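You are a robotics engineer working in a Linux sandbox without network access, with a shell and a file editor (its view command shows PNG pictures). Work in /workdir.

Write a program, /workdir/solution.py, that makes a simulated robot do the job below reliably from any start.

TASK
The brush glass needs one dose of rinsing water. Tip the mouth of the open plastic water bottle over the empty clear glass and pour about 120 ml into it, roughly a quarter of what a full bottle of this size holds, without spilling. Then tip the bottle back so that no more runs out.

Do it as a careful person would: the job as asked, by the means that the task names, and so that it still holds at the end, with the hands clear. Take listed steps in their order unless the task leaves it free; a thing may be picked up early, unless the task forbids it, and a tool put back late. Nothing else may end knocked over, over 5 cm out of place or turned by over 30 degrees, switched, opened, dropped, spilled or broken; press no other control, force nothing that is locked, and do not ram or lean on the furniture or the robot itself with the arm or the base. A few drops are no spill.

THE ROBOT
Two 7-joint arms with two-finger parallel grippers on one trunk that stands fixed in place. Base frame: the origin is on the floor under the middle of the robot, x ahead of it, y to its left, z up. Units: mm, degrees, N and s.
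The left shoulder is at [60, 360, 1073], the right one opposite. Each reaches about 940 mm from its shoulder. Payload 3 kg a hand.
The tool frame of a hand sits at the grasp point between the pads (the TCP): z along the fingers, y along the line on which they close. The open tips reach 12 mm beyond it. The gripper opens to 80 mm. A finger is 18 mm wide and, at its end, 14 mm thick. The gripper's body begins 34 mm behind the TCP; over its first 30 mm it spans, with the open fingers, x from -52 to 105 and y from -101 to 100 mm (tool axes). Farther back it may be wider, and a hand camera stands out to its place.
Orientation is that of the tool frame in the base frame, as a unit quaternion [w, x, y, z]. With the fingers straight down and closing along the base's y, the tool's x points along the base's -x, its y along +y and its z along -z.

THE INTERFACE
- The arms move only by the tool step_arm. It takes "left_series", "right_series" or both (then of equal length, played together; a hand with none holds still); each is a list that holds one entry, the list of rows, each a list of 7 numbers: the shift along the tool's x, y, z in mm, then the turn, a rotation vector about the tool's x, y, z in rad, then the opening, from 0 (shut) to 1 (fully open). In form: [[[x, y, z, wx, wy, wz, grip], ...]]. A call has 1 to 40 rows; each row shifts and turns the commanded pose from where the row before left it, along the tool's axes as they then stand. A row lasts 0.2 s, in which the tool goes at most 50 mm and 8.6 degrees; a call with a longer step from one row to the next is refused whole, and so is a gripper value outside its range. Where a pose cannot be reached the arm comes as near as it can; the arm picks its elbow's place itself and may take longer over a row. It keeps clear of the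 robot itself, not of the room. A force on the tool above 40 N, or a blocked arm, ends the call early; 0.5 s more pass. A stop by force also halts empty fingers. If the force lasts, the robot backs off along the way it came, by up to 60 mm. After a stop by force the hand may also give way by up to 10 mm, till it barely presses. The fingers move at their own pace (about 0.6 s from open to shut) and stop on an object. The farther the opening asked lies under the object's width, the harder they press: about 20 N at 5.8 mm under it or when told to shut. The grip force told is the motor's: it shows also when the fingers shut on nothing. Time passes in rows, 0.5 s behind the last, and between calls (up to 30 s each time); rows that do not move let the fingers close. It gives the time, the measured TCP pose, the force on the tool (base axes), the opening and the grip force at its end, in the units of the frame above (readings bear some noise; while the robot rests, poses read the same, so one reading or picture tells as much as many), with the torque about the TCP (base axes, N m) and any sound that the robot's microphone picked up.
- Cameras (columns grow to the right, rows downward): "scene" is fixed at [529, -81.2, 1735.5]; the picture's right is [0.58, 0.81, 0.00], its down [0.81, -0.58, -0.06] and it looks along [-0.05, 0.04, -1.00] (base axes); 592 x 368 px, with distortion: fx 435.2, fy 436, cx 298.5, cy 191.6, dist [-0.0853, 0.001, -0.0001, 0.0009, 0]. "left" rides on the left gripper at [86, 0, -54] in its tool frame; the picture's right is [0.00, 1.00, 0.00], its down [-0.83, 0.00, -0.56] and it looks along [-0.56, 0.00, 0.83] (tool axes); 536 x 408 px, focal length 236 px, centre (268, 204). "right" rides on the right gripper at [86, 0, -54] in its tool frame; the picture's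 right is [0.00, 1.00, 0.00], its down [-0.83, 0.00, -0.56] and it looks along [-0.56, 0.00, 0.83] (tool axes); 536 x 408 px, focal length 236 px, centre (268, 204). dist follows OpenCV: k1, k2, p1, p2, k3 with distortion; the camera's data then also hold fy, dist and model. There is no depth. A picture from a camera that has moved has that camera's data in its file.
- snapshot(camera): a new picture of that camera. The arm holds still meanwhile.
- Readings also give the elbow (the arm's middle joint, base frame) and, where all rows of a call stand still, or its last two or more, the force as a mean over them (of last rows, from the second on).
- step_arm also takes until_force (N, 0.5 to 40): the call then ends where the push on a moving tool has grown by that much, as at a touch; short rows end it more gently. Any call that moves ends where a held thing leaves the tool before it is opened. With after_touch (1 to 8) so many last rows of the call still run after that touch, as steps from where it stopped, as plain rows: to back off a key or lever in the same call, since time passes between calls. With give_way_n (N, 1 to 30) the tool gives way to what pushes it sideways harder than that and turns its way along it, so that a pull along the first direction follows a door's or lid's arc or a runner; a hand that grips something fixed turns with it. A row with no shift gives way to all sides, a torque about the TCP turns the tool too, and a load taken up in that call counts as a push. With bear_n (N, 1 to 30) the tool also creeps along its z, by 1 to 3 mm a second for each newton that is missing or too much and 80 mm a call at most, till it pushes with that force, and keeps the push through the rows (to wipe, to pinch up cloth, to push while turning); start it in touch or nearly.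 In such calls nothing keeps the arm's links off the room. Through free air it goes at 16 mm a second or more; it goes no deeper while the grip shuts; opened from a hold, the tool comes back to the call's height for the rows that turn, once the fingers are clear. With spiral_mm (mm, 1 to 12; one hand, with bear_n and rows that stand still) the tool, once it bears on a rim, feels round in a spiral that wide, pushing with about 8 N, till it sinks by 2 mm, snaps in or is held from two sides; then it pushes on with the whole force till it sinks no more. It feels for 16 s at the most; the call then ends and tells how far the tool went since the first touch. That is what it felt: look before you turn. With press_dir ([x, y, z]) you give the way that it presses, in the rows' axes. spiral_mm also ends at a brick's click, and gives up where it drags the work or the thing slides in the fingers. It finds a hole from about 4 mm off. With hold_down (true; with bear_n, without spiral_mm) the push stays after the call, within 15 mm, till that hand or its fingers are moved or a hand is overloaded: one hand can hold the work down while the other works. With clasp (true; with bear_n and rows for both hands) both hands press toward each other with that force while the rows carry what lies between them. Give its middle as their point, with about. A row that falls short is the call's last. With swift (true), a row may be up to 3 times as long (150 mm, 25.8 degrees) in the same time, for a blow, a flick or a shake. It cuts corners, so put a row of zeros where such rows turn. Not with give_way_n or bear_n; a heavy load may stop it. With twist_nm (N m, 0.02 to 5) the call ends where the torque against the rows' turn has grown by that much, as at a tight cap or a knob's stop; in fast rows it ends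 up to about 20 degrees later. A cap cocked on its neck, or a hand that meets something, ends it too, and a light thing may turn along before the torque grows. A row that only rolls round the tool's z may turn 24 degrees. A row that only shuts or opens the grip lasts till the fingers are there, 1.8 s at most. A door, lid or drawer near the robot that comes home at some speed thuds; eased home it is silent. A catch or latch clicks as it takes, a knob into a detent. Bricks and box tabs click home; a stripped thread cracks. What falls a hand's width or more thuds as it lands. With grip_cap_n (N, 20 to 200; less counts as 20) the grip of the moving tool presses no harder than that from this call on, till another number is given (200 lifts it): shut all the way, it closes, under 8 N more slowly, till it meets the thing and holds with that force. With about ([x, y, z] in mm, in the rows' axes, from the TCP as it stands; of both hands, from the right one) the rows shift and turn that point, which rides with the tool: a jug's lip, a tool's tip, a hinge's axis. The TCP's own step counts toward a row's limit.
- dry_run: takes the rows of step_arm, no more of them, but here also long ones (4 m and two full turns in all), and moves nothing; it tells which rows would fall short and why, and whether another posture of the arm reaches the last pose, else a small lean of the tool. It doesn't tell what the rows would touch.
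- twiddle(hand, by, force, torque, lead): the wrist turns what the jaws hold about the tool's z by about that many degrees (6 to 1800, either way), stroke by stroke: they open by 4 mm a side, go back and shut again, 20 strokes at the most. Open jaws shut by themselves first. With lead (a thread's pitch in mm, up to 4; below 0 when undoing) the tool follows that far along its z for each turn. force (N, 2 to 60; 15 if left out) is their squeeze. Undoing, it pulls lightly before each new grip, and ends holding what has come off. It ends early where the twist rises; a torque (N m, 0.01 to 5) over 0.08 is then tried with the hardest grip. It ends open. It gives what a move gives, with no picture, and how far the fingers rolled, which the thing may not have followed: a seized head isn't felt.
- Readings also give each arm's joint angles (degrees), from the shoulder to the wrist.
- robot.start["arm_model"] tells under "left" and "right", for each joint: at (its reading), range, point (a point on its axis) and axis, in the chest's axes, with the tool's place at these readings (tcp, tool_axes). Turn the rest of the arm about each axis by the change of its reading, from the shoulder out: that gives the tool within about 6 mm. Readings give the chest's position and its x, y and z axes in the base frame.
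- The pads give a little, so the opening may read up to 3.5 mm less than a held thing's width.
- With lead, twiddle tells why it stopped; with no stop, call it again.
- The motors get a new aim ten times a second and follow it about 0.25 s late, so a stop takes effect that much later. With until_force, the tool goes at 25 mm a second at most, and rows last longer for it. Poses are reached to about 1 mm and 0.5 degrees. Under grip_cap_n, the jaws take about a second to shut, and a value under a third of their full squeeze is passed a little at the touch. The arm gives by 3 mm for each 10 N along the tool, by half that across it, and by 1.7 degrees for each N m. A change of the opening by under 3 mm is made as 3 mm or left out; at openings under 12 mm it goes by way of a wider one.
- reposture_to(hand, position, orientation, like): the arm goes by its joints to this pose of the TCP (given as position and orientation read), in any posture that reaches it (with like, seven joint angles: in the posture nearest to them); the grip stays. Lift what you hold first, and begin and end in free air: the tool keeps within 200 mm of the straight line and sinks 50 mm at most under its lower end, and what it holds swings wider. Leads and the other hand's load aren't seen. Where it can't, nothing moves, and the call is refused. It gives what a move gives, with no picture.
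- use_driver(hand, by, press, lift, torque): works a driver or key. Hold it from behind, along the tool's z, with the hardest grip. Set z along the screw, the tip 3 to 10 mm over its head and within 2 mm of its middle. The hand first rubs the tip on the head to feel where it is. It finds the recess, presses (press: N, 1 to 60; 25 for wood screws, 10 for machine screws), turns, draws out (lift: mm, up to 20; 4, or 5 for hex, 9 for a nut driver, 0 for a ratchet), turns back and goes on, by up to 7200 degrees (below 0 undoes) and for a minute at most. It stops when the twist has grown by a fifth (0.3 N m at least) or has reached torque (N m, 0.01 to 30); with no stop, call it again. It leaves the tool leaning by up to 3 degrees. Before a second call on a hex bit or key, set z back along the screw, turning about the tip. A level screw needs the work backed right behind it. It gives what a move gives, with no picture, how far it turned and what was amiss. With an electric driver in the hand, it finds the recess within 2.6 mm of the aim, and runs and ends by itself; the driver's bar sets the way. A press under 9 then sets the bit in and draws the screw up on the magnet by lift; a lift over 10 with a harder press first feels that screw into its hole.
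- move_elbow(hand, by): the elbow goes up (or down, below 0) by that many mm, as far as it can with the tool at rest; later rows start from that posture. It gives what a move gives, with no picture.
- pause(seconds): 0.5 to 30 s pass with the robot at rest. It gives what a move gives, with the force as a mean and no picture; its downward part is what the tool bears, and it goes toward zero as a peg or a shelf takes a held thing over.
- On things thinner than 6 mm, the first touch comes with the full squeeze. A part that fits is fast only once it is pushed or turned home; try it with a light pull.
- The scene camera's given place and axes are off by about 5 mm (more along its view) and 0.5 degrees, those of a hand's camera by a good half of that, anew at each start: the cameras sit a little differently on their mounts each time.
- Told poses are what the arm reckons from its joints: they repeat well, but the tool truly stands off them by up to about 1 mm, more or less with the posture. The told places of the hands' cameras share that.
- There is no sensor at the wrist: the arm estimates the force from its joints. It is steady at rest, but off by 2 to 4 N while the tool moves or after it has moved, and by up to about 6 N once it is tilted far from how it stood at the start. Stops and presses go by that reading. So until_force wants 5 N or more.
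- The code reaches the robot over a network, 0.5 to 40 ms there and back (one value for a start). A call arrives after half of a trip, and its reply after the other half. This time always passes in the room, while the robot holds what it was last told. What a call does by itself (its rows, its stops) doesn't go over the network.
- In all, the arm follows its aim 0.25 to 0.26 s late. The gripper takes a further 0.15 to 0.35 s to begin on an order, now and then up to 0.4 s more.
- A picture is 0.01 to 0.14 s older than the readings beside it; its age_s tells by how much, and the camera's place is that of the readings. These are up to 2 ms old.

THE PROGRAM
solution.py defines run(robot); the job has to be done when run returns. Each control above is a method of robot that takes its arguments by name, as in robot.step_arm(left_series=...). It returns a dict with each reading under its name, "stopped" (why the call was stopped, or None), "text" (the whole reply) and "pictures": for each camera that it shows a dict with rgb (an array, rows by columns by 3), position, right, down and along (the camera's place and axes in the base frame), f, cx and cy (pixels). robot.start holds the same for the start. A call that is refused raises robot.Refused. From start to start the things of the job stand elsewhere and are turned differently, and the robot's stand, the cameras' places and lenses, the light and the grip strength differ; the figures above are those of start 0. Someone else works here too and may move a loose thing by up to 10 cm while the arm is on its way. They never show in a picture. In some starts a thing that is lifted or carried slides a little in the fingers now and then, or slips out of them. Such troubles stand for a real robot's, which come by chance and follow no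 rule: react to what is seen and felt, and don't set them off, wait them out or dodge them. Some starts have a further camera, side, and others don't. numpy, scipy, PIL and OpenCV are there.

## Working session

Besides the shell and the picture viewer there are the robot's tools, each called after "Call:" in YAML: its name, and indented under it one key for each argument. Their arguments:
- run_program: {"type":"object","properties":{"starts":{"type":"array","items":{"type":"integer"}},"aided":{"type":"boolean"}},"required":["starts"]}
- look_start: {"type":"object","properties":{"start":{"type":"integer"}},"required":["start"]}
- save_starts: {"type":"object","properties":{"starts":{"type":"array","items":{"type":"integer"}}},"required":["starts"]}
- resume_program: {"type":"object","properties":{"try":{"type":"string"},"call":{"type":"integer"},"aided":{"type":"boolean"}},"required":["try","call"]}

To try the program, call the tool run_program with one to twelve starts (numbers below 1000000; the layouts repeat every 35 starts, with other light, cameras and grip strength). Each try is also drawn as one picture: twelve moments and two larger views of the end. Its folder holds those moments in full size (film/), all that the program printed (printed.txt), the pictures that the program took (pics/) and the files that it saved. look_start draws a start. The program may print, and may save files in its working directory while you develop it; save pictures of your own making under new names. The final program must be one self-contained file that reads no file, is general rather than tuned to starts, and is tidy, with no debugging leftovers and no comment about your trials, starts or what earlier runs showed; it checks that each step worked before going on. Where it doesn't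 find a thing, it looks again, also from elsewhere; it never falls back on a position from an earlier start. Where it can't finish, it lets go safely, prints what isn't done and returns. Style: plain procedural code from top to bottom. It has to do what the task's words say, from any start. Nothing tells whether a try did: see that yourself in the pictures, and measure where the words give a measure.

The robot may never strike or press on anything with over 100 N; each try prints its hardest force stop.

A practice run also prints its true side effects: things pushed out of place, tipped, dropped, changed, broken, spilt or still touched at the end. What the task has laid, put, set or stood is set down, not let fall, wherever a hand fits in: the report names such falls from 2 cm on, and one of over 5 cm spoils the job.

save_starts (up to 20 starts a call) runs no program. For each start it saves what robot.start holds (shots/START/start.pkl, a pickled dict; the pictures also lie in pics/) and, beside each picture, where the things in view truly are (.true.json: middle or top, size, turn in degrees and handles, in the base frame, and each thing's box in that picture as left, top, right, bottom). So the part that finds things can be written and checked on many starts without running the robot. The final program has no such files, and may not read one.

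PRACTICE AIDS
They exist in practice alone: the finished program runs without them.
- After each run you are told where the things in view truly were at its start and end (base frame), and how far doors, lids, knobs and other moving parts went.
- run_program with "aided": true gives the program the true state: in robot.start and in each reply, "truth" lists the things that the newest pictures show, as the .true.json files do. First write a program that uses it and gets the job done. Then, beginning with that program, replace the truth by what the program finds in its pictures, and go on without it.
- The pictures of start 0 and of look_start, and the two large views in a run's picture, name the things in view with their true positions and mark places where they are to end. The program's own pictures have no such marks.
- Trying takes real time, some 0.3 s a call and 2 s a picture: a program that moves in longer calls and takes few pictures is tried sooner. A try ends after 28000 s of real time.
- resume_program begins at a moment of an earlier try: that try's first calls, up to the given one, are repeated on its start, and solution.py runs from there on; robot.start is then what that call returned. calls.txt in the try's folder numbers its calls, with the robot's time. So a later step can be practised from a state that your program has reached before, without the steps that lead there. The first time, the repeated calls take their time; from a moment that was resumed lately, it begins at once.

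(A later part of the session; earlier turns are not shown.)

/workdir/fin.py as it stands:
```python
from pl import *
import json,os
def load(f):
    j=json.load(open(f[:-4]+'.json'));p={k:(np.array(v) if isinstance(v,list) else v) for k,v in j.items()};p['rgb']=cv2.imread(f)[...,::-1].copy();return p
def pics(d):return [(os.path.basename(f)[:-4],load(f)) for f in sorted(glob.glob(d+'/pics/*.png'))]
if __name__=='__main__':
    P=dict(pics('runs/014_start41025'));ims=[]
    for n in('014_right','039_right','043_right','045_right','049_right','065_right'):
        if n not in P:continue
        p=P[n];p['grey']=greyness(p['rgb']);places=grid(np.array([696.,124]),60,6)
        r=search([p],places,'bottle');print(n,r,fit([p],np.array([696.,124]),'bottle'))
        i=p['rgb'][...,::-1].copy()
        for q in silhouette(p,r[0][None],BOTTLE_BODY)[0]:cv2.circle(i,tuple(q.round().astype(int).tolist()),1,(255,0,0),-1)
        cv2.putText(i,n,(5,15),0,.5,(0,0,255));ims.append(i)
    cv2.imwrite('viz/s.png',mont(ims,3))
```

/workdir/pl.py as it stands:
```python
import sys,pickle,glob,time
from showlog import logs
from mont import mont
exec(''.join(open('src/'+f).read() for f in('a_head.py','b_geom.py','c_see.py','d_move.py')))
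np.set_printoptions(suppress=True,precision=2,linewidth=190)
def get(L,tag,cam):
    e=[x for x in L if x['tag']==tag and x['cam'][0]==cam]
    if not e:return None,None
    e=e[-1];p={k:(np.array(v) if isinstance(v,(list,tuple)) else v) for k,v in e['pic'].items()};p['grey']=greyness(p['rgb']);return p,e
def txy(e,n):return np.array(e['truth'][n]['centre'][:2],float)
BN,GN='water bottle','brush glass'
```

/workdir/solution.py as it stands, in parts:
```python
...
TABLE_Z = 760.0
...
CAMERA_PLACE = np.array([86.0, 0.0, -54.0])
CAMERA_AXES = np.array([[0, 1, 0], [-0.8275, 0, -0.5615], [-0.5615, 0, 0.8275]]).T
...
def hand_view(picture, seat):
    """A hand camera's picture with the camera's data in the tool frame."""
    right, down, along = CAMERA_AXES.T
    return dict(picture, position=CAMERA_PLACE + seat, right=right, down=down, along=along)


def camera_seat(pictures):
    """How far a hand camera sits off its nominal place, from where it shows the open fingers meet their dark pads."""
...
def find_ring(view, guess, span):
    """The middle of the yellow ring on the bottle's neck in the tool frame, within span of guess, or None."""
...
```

Call:
run_program:
  starts: [91003,91004,91010,91011,91012,91014,91015,91016,91018,91019,91021,91028]

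```text
start 91003: the program ran to its end; ended at 96 s after 99 calls; force stops 0; side effects: none; picture: runs/019_start91003/film.png
truly, at the start (base frame, mm): water bottle middle [808.0, -12.0, 866.0], turned -48.0 degrees; brush glass middle [816.0, -209.0, 806.0], turned 1.0 degrees; lid middle [559.0, 135.0, 766.0], turned -45.0 degrees; shavings tray middle [637.0, 423.0, 783.0], turned -45.0 degrees; sharpener crank middle [575.0, 486.0, 811.0], turned to 0.0 degrees (shut 0.0, open 360.0)
truly, at the end (base frame, mm): water bottle middle [808.0, -13.0, 866.0], turned -51.0 degrees; brush glass middle [816.0, -209.0, 806.0], turned 1.0 degrees; lid middle [559.0, 135.0, 766.0], turned -45.0 degrees
truly, parts that move: sharpener crank turns from 0 (shut) to 360 (open) degrees: 0 at the start, 0 to 0 on the way, 0 at the end; eraser case lid turns from 0 (shut) to 120 (open) degrees: -0 at the start, -0 to -0 on the way, -0 at the end; plain ear cup turns from 0 (shut) to 95 (open) degrees: 0 at the start, 0 to 0 on the way, 0 at the end; keyed ear cup turns from 0 (shut) to 95 (open) degrees: 0 at the start, 0 to 0 on the way, 0 at the end
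Poured about 118 ml and put the bottle down.

start 91004: the program ran to its end; ended at 100 s after 99 calls; force stops 0; side effects: none; picture: runs/019_start91004/film.png
truly, at the start (base frame, mm): water bottle middle [854.0, 38.0, 866.0], turned -114.0 degrees; brush glass middle [926.0, -185.0, 806.0], turned -176.0 degrees; lid middle [594.0, 170.0, 766.0], turned -45.0 degrees
truly, at the end (base frame, mm): water bottle middle [856.0, 37.0, 866.0], turned -109.0 degrees; brush glass middle [926.0, -185.0, 806.0], turned -176.0 degrees; lid middle [594.0, 170.0, 766.0], turned -45.0 degrees; eraser case lid middle [1108.0, 161.0, 787.0], turned to -0.0 degrees (shut 0.0, open 120.0)
truly, parts that move: eraser case lid turns from 0 (shut) to 120 (open) degrees: -0 at the start, -0 to -0 on the way, -0 at the end; plain ear cup turns from 0 (shut) to 95 (open) degrees: 0 at the start, 0 to 0 on the way, 0 at the end; keyed ear cup turns from 0 (shut) to 95 (open) degrees: 0 at the start, 0 to 0 on the way, 0 at the end
Poured about 121 ml and put the bottle down.

start 91010: the program ran to its end; ended at 91 s after 89 calls; force stops 0; side effects: none; picture: runs/019_start91010/film.png
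truly, at the start (base frame, mm): water bottle middle [682.0, 64.0, 866.0], turned 81.0 degrees; brush glass middle [799.0, -75.0, 806.0], turned -166.0 degrees; lid middle [629.0, 135.0, 766.0], turned -45.0 degrees; sharpener crank middle [645.0, 486.0, 811.0], turned to 0.0 degrees (shut 0.0, open 360.0); shavings tray middle [708.0, 424.0, 783.0], turned -45.0 degrees
truly, at the end (base frame, mm): water bottle middle [682.0, 64.0, 866.0], turned 79.0 degrees; brush glass middle [799.0, -75.0, 806.0], turned -166.0 degrees; lid middle [629.0, 135.0, 766.0], turned -45.0 degrees
truly, parts that move: sharpener crank turns from 0 (shut) to 360 (open) degrees: 0 at the start, 0 to 0 on the way, 0 at the end
Poured about 115 ml and put the bottle down.

start 91011: the program ran to its end; ended at 91 s after 89 calls; force stops 0; side effects: none; picture: runs/019_start91011/film.png
truly, at the start (base frame, mm): water bottle middle [730.0, 5.0, 866.0], turned 133.0 degrees; brush glass middle [909.0, -14.0, 806.0], turned 123.0 degrees; sharpener crank middle [610.0, 522.0, 811.0], turned to 0.0 degrees (shut 0.0, open 360.0); shavings tray middle [672.0, 459.0, 783.0], turned -45.0 degrees; lid middle [594.0, 170.0, 766.0], turned -45.0 degrees
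truly, at the end (base frame, mm): water bottle middle [729.0, 2.0, 866.0], turned 133.0 degrees; brush glass middle [909.0, -14.0, 806.0], turned 123.0 degrees; lid middle [594.0, 170.0, 766.0], turned -45.0 degrees
truly, parts that move: sharpener crank turns from 0 (shut) to 360 (open) degrees: 0 at the start, 0 to 0 on the way, 0 at the end; eraser case lid turns from 0 (shut) to 120 (open) degrees: -0 at the start, -0 to -0 on the way, -0 at the end; plain ear cup turns from 0 (shut) to 95 (open) degrees: 0 at the start, 0 to 0 on the way, 0 at the end
Poured about 118 ml and put the bottle down.

start 91012: the program ran to its end; ended at 121 s after 124 calls; force stops 0; side effects: none; picture: runs/019_start91012/film.png
truly, at the start (base frame, mm): water bottle middle [601.0, 195.0, 866.0], turned -114.0 degrees; brush glass middle [742.0, 48.0, 806.0], turned 83.0 degrees; lid middle [559.0, 135.0, 766.0], turned -45.0 degrees
truly, at the end (base frame, mm): water bottle middle [601.0, 198.0, 866.0], turned -119.0 degrees; brush glass middle [742.0, 48.0, 806.0], turned 83.0 degrees; lid middle [559.0, 135.0, 766.0], turned -45.0 degrees; shavings tray middle [637.0, 423.0, 783.0], turned -45.0 degrees; sharpener crank middle [575.0, 486.0, 811.0], turned to 0.0 degrees (shut 0.0, open 360.0)
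truly, parts that move: sharpener crank turns from 0 (shut) to 360 (open) degrees: 0 at the start, 0 to 0 on the way, 0 at the end; eraser case lid turns from 0 (shut) to 120 (open) degrees: -0 at the start, -0 to -0 on the way, -0 at the end
Stopped: the bottle has slid in the fingers
Poured about 111 ml and put the bottle down.

start 91014: the program ran to its end; ended at 181 s after 180 calls; force stops 0; side effects: none; picture: runs/019_start91014/film.png
truly, at the start (base frame, mm): water bottle middle [578.0, -42.0, 866.0], turned -60.0 degrees; brush glass middle [879.0, -153.0, 806.0], turned 119.0 degrees; lid middle [523.0, 99.0, 766.0], turned -45.0 degrees; shavings tray middle [602.0, 388.0, 783.0], turned -45.0 degrees; sharpener crank middle [539.0, 451.0, 811.0], turned to 0.0 degrees (shut 0.0, open 360.0)
truly, at the end (base frame, mm): water bottle middle [578.0, -43.0, 866.0], turned -73.0 degrees; brush glass middle [879.0, -153.0, 806.0], turned 119.0 degrees; lid middle [523.0, 99.0, 766.0], turned -45.0 degrees; eraser case lid middle [1038.0, 91.0, 787.0], turned to -0.0 degrees (shut 0.0, open 120.0); eraser case middle [1039.0, 92.0, 773.0], turned -45.0 degrees
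truly, parts that move: sharpener crank turns from 0 (shut) to 360 (open) degrees: 0 at the start, 0 to 0 on the way, 0 at the end; eraser case lid turns from 0 (shut) to 120 (open) degrees: -0 at the start, -0 to -0 on the way, -0 at the end; plain ear cup turns from 0 (shut) to 95 (open) degrees: 0 at the start, 0 to 0 on the way, 0 at the end; keyed ear cup turns from 0 (shut) to 95 (open) degrees: 0 at the start, 0 to 0 on the way, 0 at the end
Stopped: the bottle has slipped
Stopped: the bottle has slipped
Poured about 125 ml and put the bottle down.

start 91015: the program ran to its end; ended at 113 s after 134 calls; force stops 0; side effects: none; picture: runs/019_start91015/film.png
truly, at the start (base frame, mm): water bottle middle [566.0, 19.0, 866.0], turned 60.0 degrees; brush glass middle [892.0, -422.0, 806.0], turned -127.0 degrees; sharpener crank middle [539.0, 451.0, 811.0], turned to 0.0 degrees (shut 0.0, open 360.0)
truly, at the end (base frame, mm): water bottle middle [566.0, 18.0, 866.0], turned 60.0 degrees; brush glass middle [892.0, -422.0, 806.0], turned -127.0 degrees; lid middle [523.0, 99.0, 766.0], turned -45.0 degrees
truly, parts that move: sharpener crank turns from 0 (shut) to 360 (open) degrees: 0 at the start, 0 to 0 on the way, 0 at the end; eraser case lid turns from 0 (shut) to 120 (open) degrees: -0 at the start, -0 to -0 on the way, -0 at the end; plain ear cup turns from 0 (shut) to 95 (open) degrees: 0 at the start, 0 to 0 on the way, 0 at the end; keyed ear cup turns from 0 (shut) to 95 (open) degrees: 0 at the start, 0 to 0 on the way, 0 at the end
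Poured about 123 ml and put the bottle down.

start 91016: the program ran to its end; ended at 99 s after 104 calls; force stops 0; side effects: none; picture: runs/019_start91016/film.png
truly, at the start (base frame, mm): water bottle middle [683.0, 102.0, 866.0], turned -86.0 degrees; brush glass middle [743.0, -108.0, 806.0], turned -43.0 degrees; lid middle [523.0, 170.0, 766.0], turned -45.0 degrees
truly, at the end (base frame, mm): water bottle middle [684.0, 103.0, 866.0], turned -86.0 degrees; brush glass middle [743.0, -108.0, 806.0], turned -43.0 degrees; lid middle [523.0, 170.0, 766.0], turned -45.0 degrees
truly, parts that move: eraser case lid turns from 0 (shut) to 120 (open) degrees: -0 at the start, -0 to -0 on the way, -0 at the end
Poured about 123 ml and put the bottle down.

start 91018: the program ran to its end; ended at 94 s after 94 calls; force stops 0; side effects: none; picture: runs/019_start91018/film.png
truly, at the start (base frame, mm): water bottle middle [793.0, -41.0, 866.0], turned -103.0 degrees; brush glass middle [830.0, -215.0, 806.0], turned 165.0 degrees; lid middle [559.0, 135.0, 766.0], turned -45.0 degrees; shavings tray middle [637.0, 423.0, 783.0], turned -45.0 degrees; sharpener crank middle [575.0, 486.0, 811.0], turned to 0.0 degrees (shut 0.0, open 360.0)
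truly, at the end (base frame, mm): water bottle middle [793.0, -41.0, 866.0], turned -103.0 degrees; brush glass middle [830.0, -215.0, 806.0], turned 165.0 degrees; lid middle [559.0, 135.0, 766.0], turned -45.0 degrees
truly, parts that move: sharpener crank turns from 0 (shut) to 360 (open) degrees: 0 at the start, 0 to 0 on the way, 0 at the end; eraser case lid turns from 0 (shut) to 120 (open) degrees: -0 at the start, -0 to -0 on the way, -0 at the end; plain ear cup turns from 0 (shut) to 95 (open) degrees: 0 at the start, 0 to 0 on the way, 0 at the end
Poured about 123 ml and put the bottle down.

start 91019: the program ran to its end; ended at 94 s after 94 calls; force stops 0; side effects: none; picture: runs/019_start91019/film.png
truly, at the start (base frame, mm): water bottle middle [675.0, -122.0, 866.0], turned -125.0 degrees; brush glass middle [888.0, -158.0, 806.0], turned 13.0 degrees; lid middle [594.0, 99.0, 766.0], turned -45.0 degrees; shavings tray middle [672.0, 388.0, 783.0], turned -45.0 degrees; sharpener crank middle [610.0, 451.0, 811.0], turned to 0.0 degrees (shut 0.0, open 360.0)
truly, at the end (base frame, mm): water bottle middle [676.0, -121.0, 866.0], turned -115.0 degrees; brush glass middle [888.0, -158.0, 806.0], turned 13.0 degrees; lid middle [594.0, 99.0, 766.0], turned -45.0 degrees
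truly, parts that move: sharpener crank turns from 0 (shut) to 360 (open) degrees: 0 at the start, 0 to 0 on the way, 0 at the end; eraser case lid turns from 0 (shut) to 120 (open) degrees: -0 at the start, -0 to -0 on the way, -0 at the end; plain ear cup turns from 0 (shut) to 95 (open) degrees: 0 at the start, 0 to 0 on the way, 0 at the end
Poured about 116 ml and put the bottle down.

start 91021: the program ran to its end; ended at 99 s after 99 calls; force stops 0; side effects: none; picture: runs/019_start91021/film.png
truly, at the start (base frame, mm): water bottle middle [642.0, -76.0, 866.0], turned 75.0 degrees; brush glass middle [885.0, -210.0, 806.0], turned -11.0 degrees; lid middle [523.0, 99.0, 766.0], turned -45.0 degrees; shavings tray middle [602.0, 388.0, 783.0], turned -45.0 degrees
truly, at the end (base frame, mm): water bottle middle [649.0, -83.0, 866.0], turned 76.0 degrees; brush glass middle [885.0, -210.0, 806.0], turned -11.0 degrees; eraser case lid middle [1038.0, 91.0, 787.0], turned to -0.0 degrees (shut 0.0, open 120.0); eraser case middle [1039.0, 92.0, 773.0], turned -45.0 degrees
truly, parts that move: sharpener crank turns from 0 (shut) to 360 (open) degrees: 0 at the start, 0 to 0 on the way, 0 at the end; eraser case lid turns from 0 (shut) to 120 (open) degrees: -0 at the start, -0 to -0 on the way, -0 at the end; plain ear cup turns from 0 (shut) to 95 (open) degrees: 0 at the start, 0 to 0 on the way, 0 at the end; keyed ear cup turns from 0 (shut) to 95 (open) degrees: 0 at the start, 0 to 0 on the way, 0 at the end
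Poured about 118 ml and put the bottle down.

start 91028: the program ran to its end; ended at 112 s after 124 calls; force stops 0; side effects: none; picture: runs/019_start91028/film.png
truly, at the start (base frame, mm): water bottle middle [566.0, 188.0, 866.0], turned 29.0 degrees; brush glass middle [827.0, -201.0, 806.0], turned -128.0 degrees; lid middle [523.0, 99.0, 766.0], turned -45.0 degrees; sharpener crank middle [539.0, 451.0, 811.0], turned to 0.0 degrees (shut 0.0, open 360.0); shavings tray middle [602.0, 388.0, 783.0], turned -45.0 degrees
truly, at the end (base frame, mm): water bottle middle [566.0, 184.0, 866.0], turned 32.0 degrees; brush glass middle [827.0, -201.0, 806.0], turned -128.0 degrees; lid middle [523.0, 99.0, 766.0], turned -45.0 degrees
truly, parts that move: sharpener crank turns from 0 (shut) to 360 (open) degrees: 0 at the start, 0 to 0 on the way, 0 at the end; eraser case lid turns from 0 (shut) to 120 (open) degrees: -0 at the start, -0 to -0 on the way, -0 at the end; plain ear cup turns from 0 (shut) to 95 (open) degrees: 0 at the start, 0 to 0 on the way, 0 at the end
Poured about 119 ml and put the bottle down.
```

```bash
cd /workdir && python3 fin_dose.py '019_*'; echo; cmp solution.py runs/019_start91003/solution.py && echo same; grep -nE 'open\(|pickle|truth|imwrite|start[0-9]|TODO' solution.py; cat > t_slip.py <<'E'
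import sys
from fin import *
def axes(p):return np.column_stack([p['right'],p['down'],p['along']])@CAMERA_AXES.T
for d in sorted(glob.glob('runs/01[89]_*')):
    P=pics(d);D=dict(P);seat=camera_seat([D['000_right'],[p for n,p in P if n.endswith('right')][1]])
    o=[]
    for n,p in P:
        if not n.endswith('right'):continue
        A=axes(p);tcp=p['position']-A@CAMERA_PLACE
        if tcp[2]>TABLE_Z+160 or abs(A[2,2])>.05:continue
        r=find_ring(hand_view(p,seat),np.array([71,0,4.]),(18,3,3))
        o.append('-' if r is None else '%.0f'%r[0])
    print(d[9:],' '.join(o))
E
python3 t_slip.py
```

```text
91003  118 121 [ 815. -207.] | 91004  121 123 [ 925. -182.] | 91010  115 116 [798. -74.] | 91011  118 119 [908. -12.] | 91012  111 110 [742.  49.] | 91014  125 124 [ 880. -154.] | 91015  123 131 [ 893. -421.] | 91016  123 126 [ 743. -106.] | 91018  123 124 [ 831. -218.] | 91019  116 115 [ 889. -156.] | 91021  118 119 [ 886. -209.] | 91028  119 122 [ 827. -200.] | 
same
start80500 - 82 82 82 82 82 82 82 82 82 82 82 82 82 82 82 82 82 82 82 82
start80508 - 85 85 85 61 61 60 - 85 84 84 84 81 81 81 81 81 82 82 79 79 79 79 79 80 79 79 79 79 79 79 79 79 79 79 79
start80513 - 83 82 82 82 82 82 82 82 82 82 82 82 82 82 82 82 82 82 82 82 82 82 82 82 82 82 82 82 82
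start80515 - 84 84 84 84 84 84 84 84 84 84 84 84 84 84 84 84 84 84 84 84 84 84 84 84 84 84 84 84 84 84 84 84 84 84 84 84 84 84
start80517 - 83 82 82 82 82 82 82 82 82 82 82 82 83 83 82 82 82 82 82 82 82 82 82 82 82 82
start80520 - 84 83 83 83 83 83 83 83 83 83 83 83 83 83 83 83 83 83 83 83 83 83 83
start80522 - 82 82 82 82 82 82 82 82 82 82 82 82 82 82 82 82 82 82 82 82 82 82 82 82 82 82 82 82 82 82 82 82 82 82 82 82 82 82 82
start80526 - 82 82 82 82 82 82 82 82 82 82 82 82 82 82 82 82 82 82 82 82 82 82 82 82
start80529 - 83 82 82 82 82 82 82 82 82 82 82 82 82 82 77 77 77 76 77 77 77 77 76 76 76 76 76 77 76 76 77 77 77 77
start80531 - 86 85 85 85 85 85 85 85 85 85 85 85 85 85 85 85 85 85 84 81 81 81 81 81 81 81 81 81
start80534 - 83 82 82 82 82 82 82 82 82 82 82 82 82 82 82 83 82 82 82 82 82 83 82 82 82 82 82 82 82 82 82 82 82 82
start80550 - 84 84 84 84 84 84 84 84 84 84 84 84 84 84 84 84 84 84 84 84 84 84 84 84 83 83 83 83 83 83 83 83 83 83 83 83 83 83
start91003 - 80 78 78 78 78 78 78 78 78 78 77 77 77 77 77 77 77 77 77 77 77 77 77 77
start91004 - 83 83 83 83 83 83 83 83 83 83 82 82 82 82 82 82 81 81 81 81 81 81 81 81
start91010 - 83 83 83 83 80 80 80 77 77 77 77 77 77 77 77 77 77 77 77 77
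start91011 - 84 83 83 83 83 83 83 84 83 83 83 83 83 83 80 77 77 77 77 77
start91012 - 83 83 58 58 58 - 84 83 83 83 83 83 83 83 83 83 84 84 84 84 80 79 79 79 79 79 79 77
start91014 - 83 82 82 - - - - 83 82 - - - - 84 83 83 83 83 83 83 83 83 83 83 83 83 83 83 83 83 83 83 77 77 77 77 77 77 77 77 77 77
start91015 - 84 83 83 83 83 83 83 83 83 83 83 83 83 83 83 83 83 83 84 83 83 83 83 83 83 83 83 83 83 83 83 83 83 83 83 83 83 83
start91016 - 83 83 83 83 83 83 83 83 83 84 83 83 83 83 83 83 83 83 83 83 83 83 83 83 83 83
start91018 - 84 84 84 84 84 84 84 84 84 84 84 84 84 84 84 84 84 84 84 84 84 84
start91019 - 83 82 82 82 82 82 82 82 82 82 82 82 82 82 82 82 82 82 82 82 82 81
start91021 - 84 83 83 83 83 83 83 83 83 83 84 83 83 83 83 83 84 83 83 83 83 83 83 83
start91028 - 84 84 84 84 84 84 80 80 80 80 80 80 80 80 76 76 76 76 76 76 76 76 76 76 76 76 76 76 76 76 76 76 76 72
```

View /workdir/runs/019_start91014/film.png

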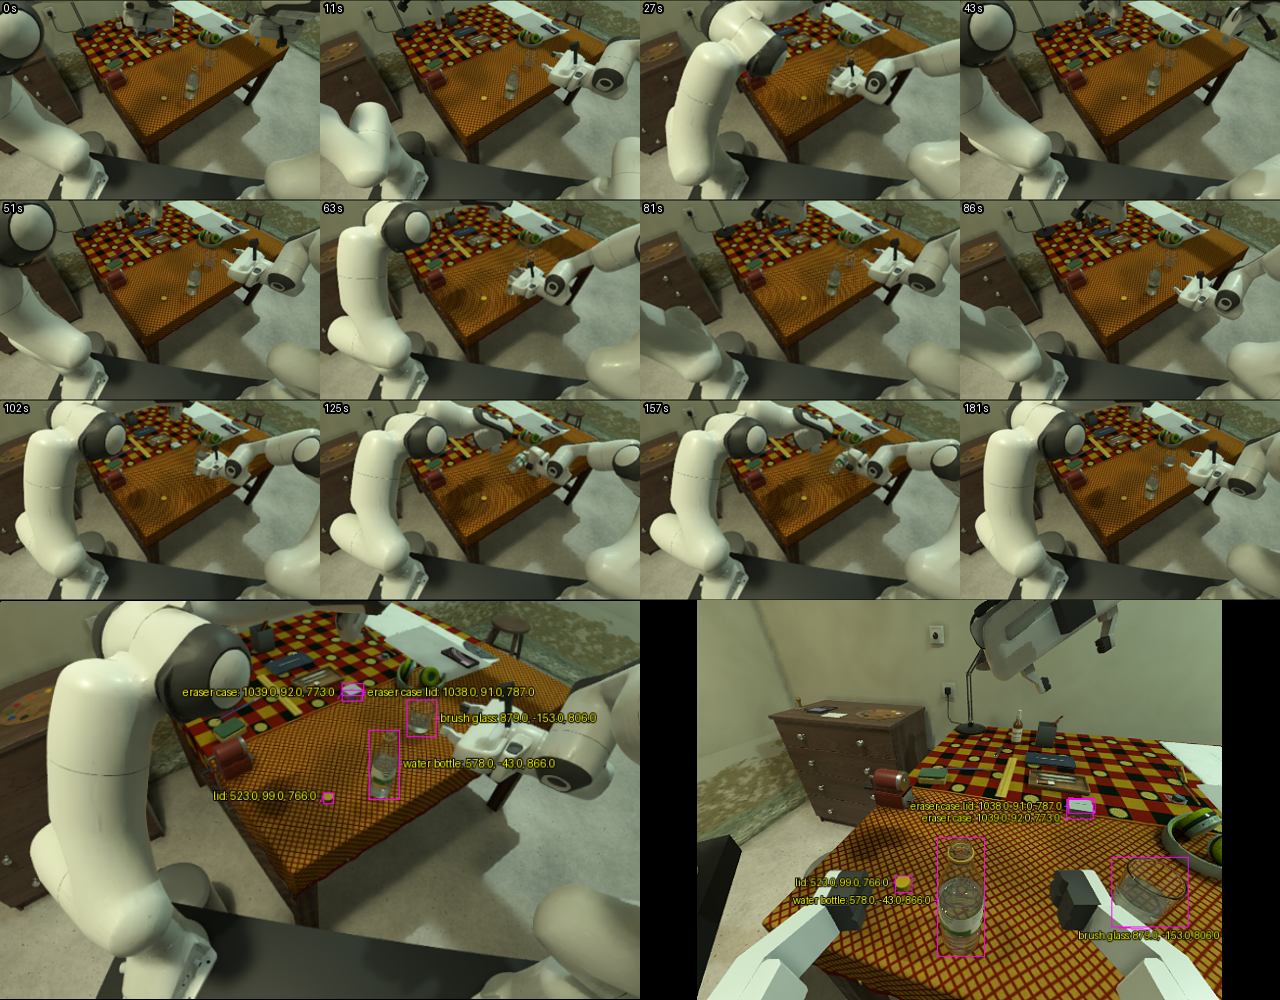

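View /workdir/viz/s.png

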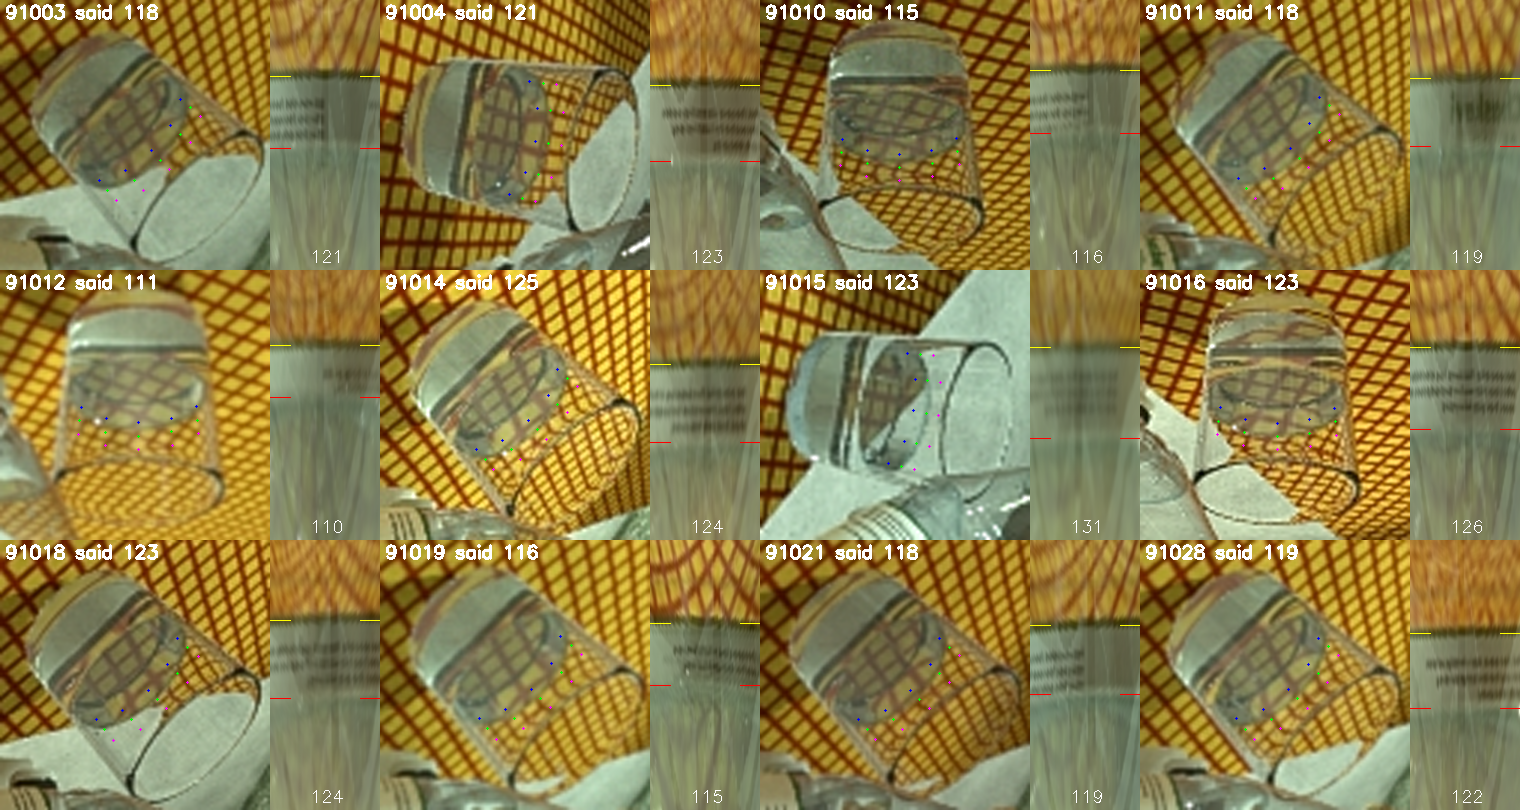

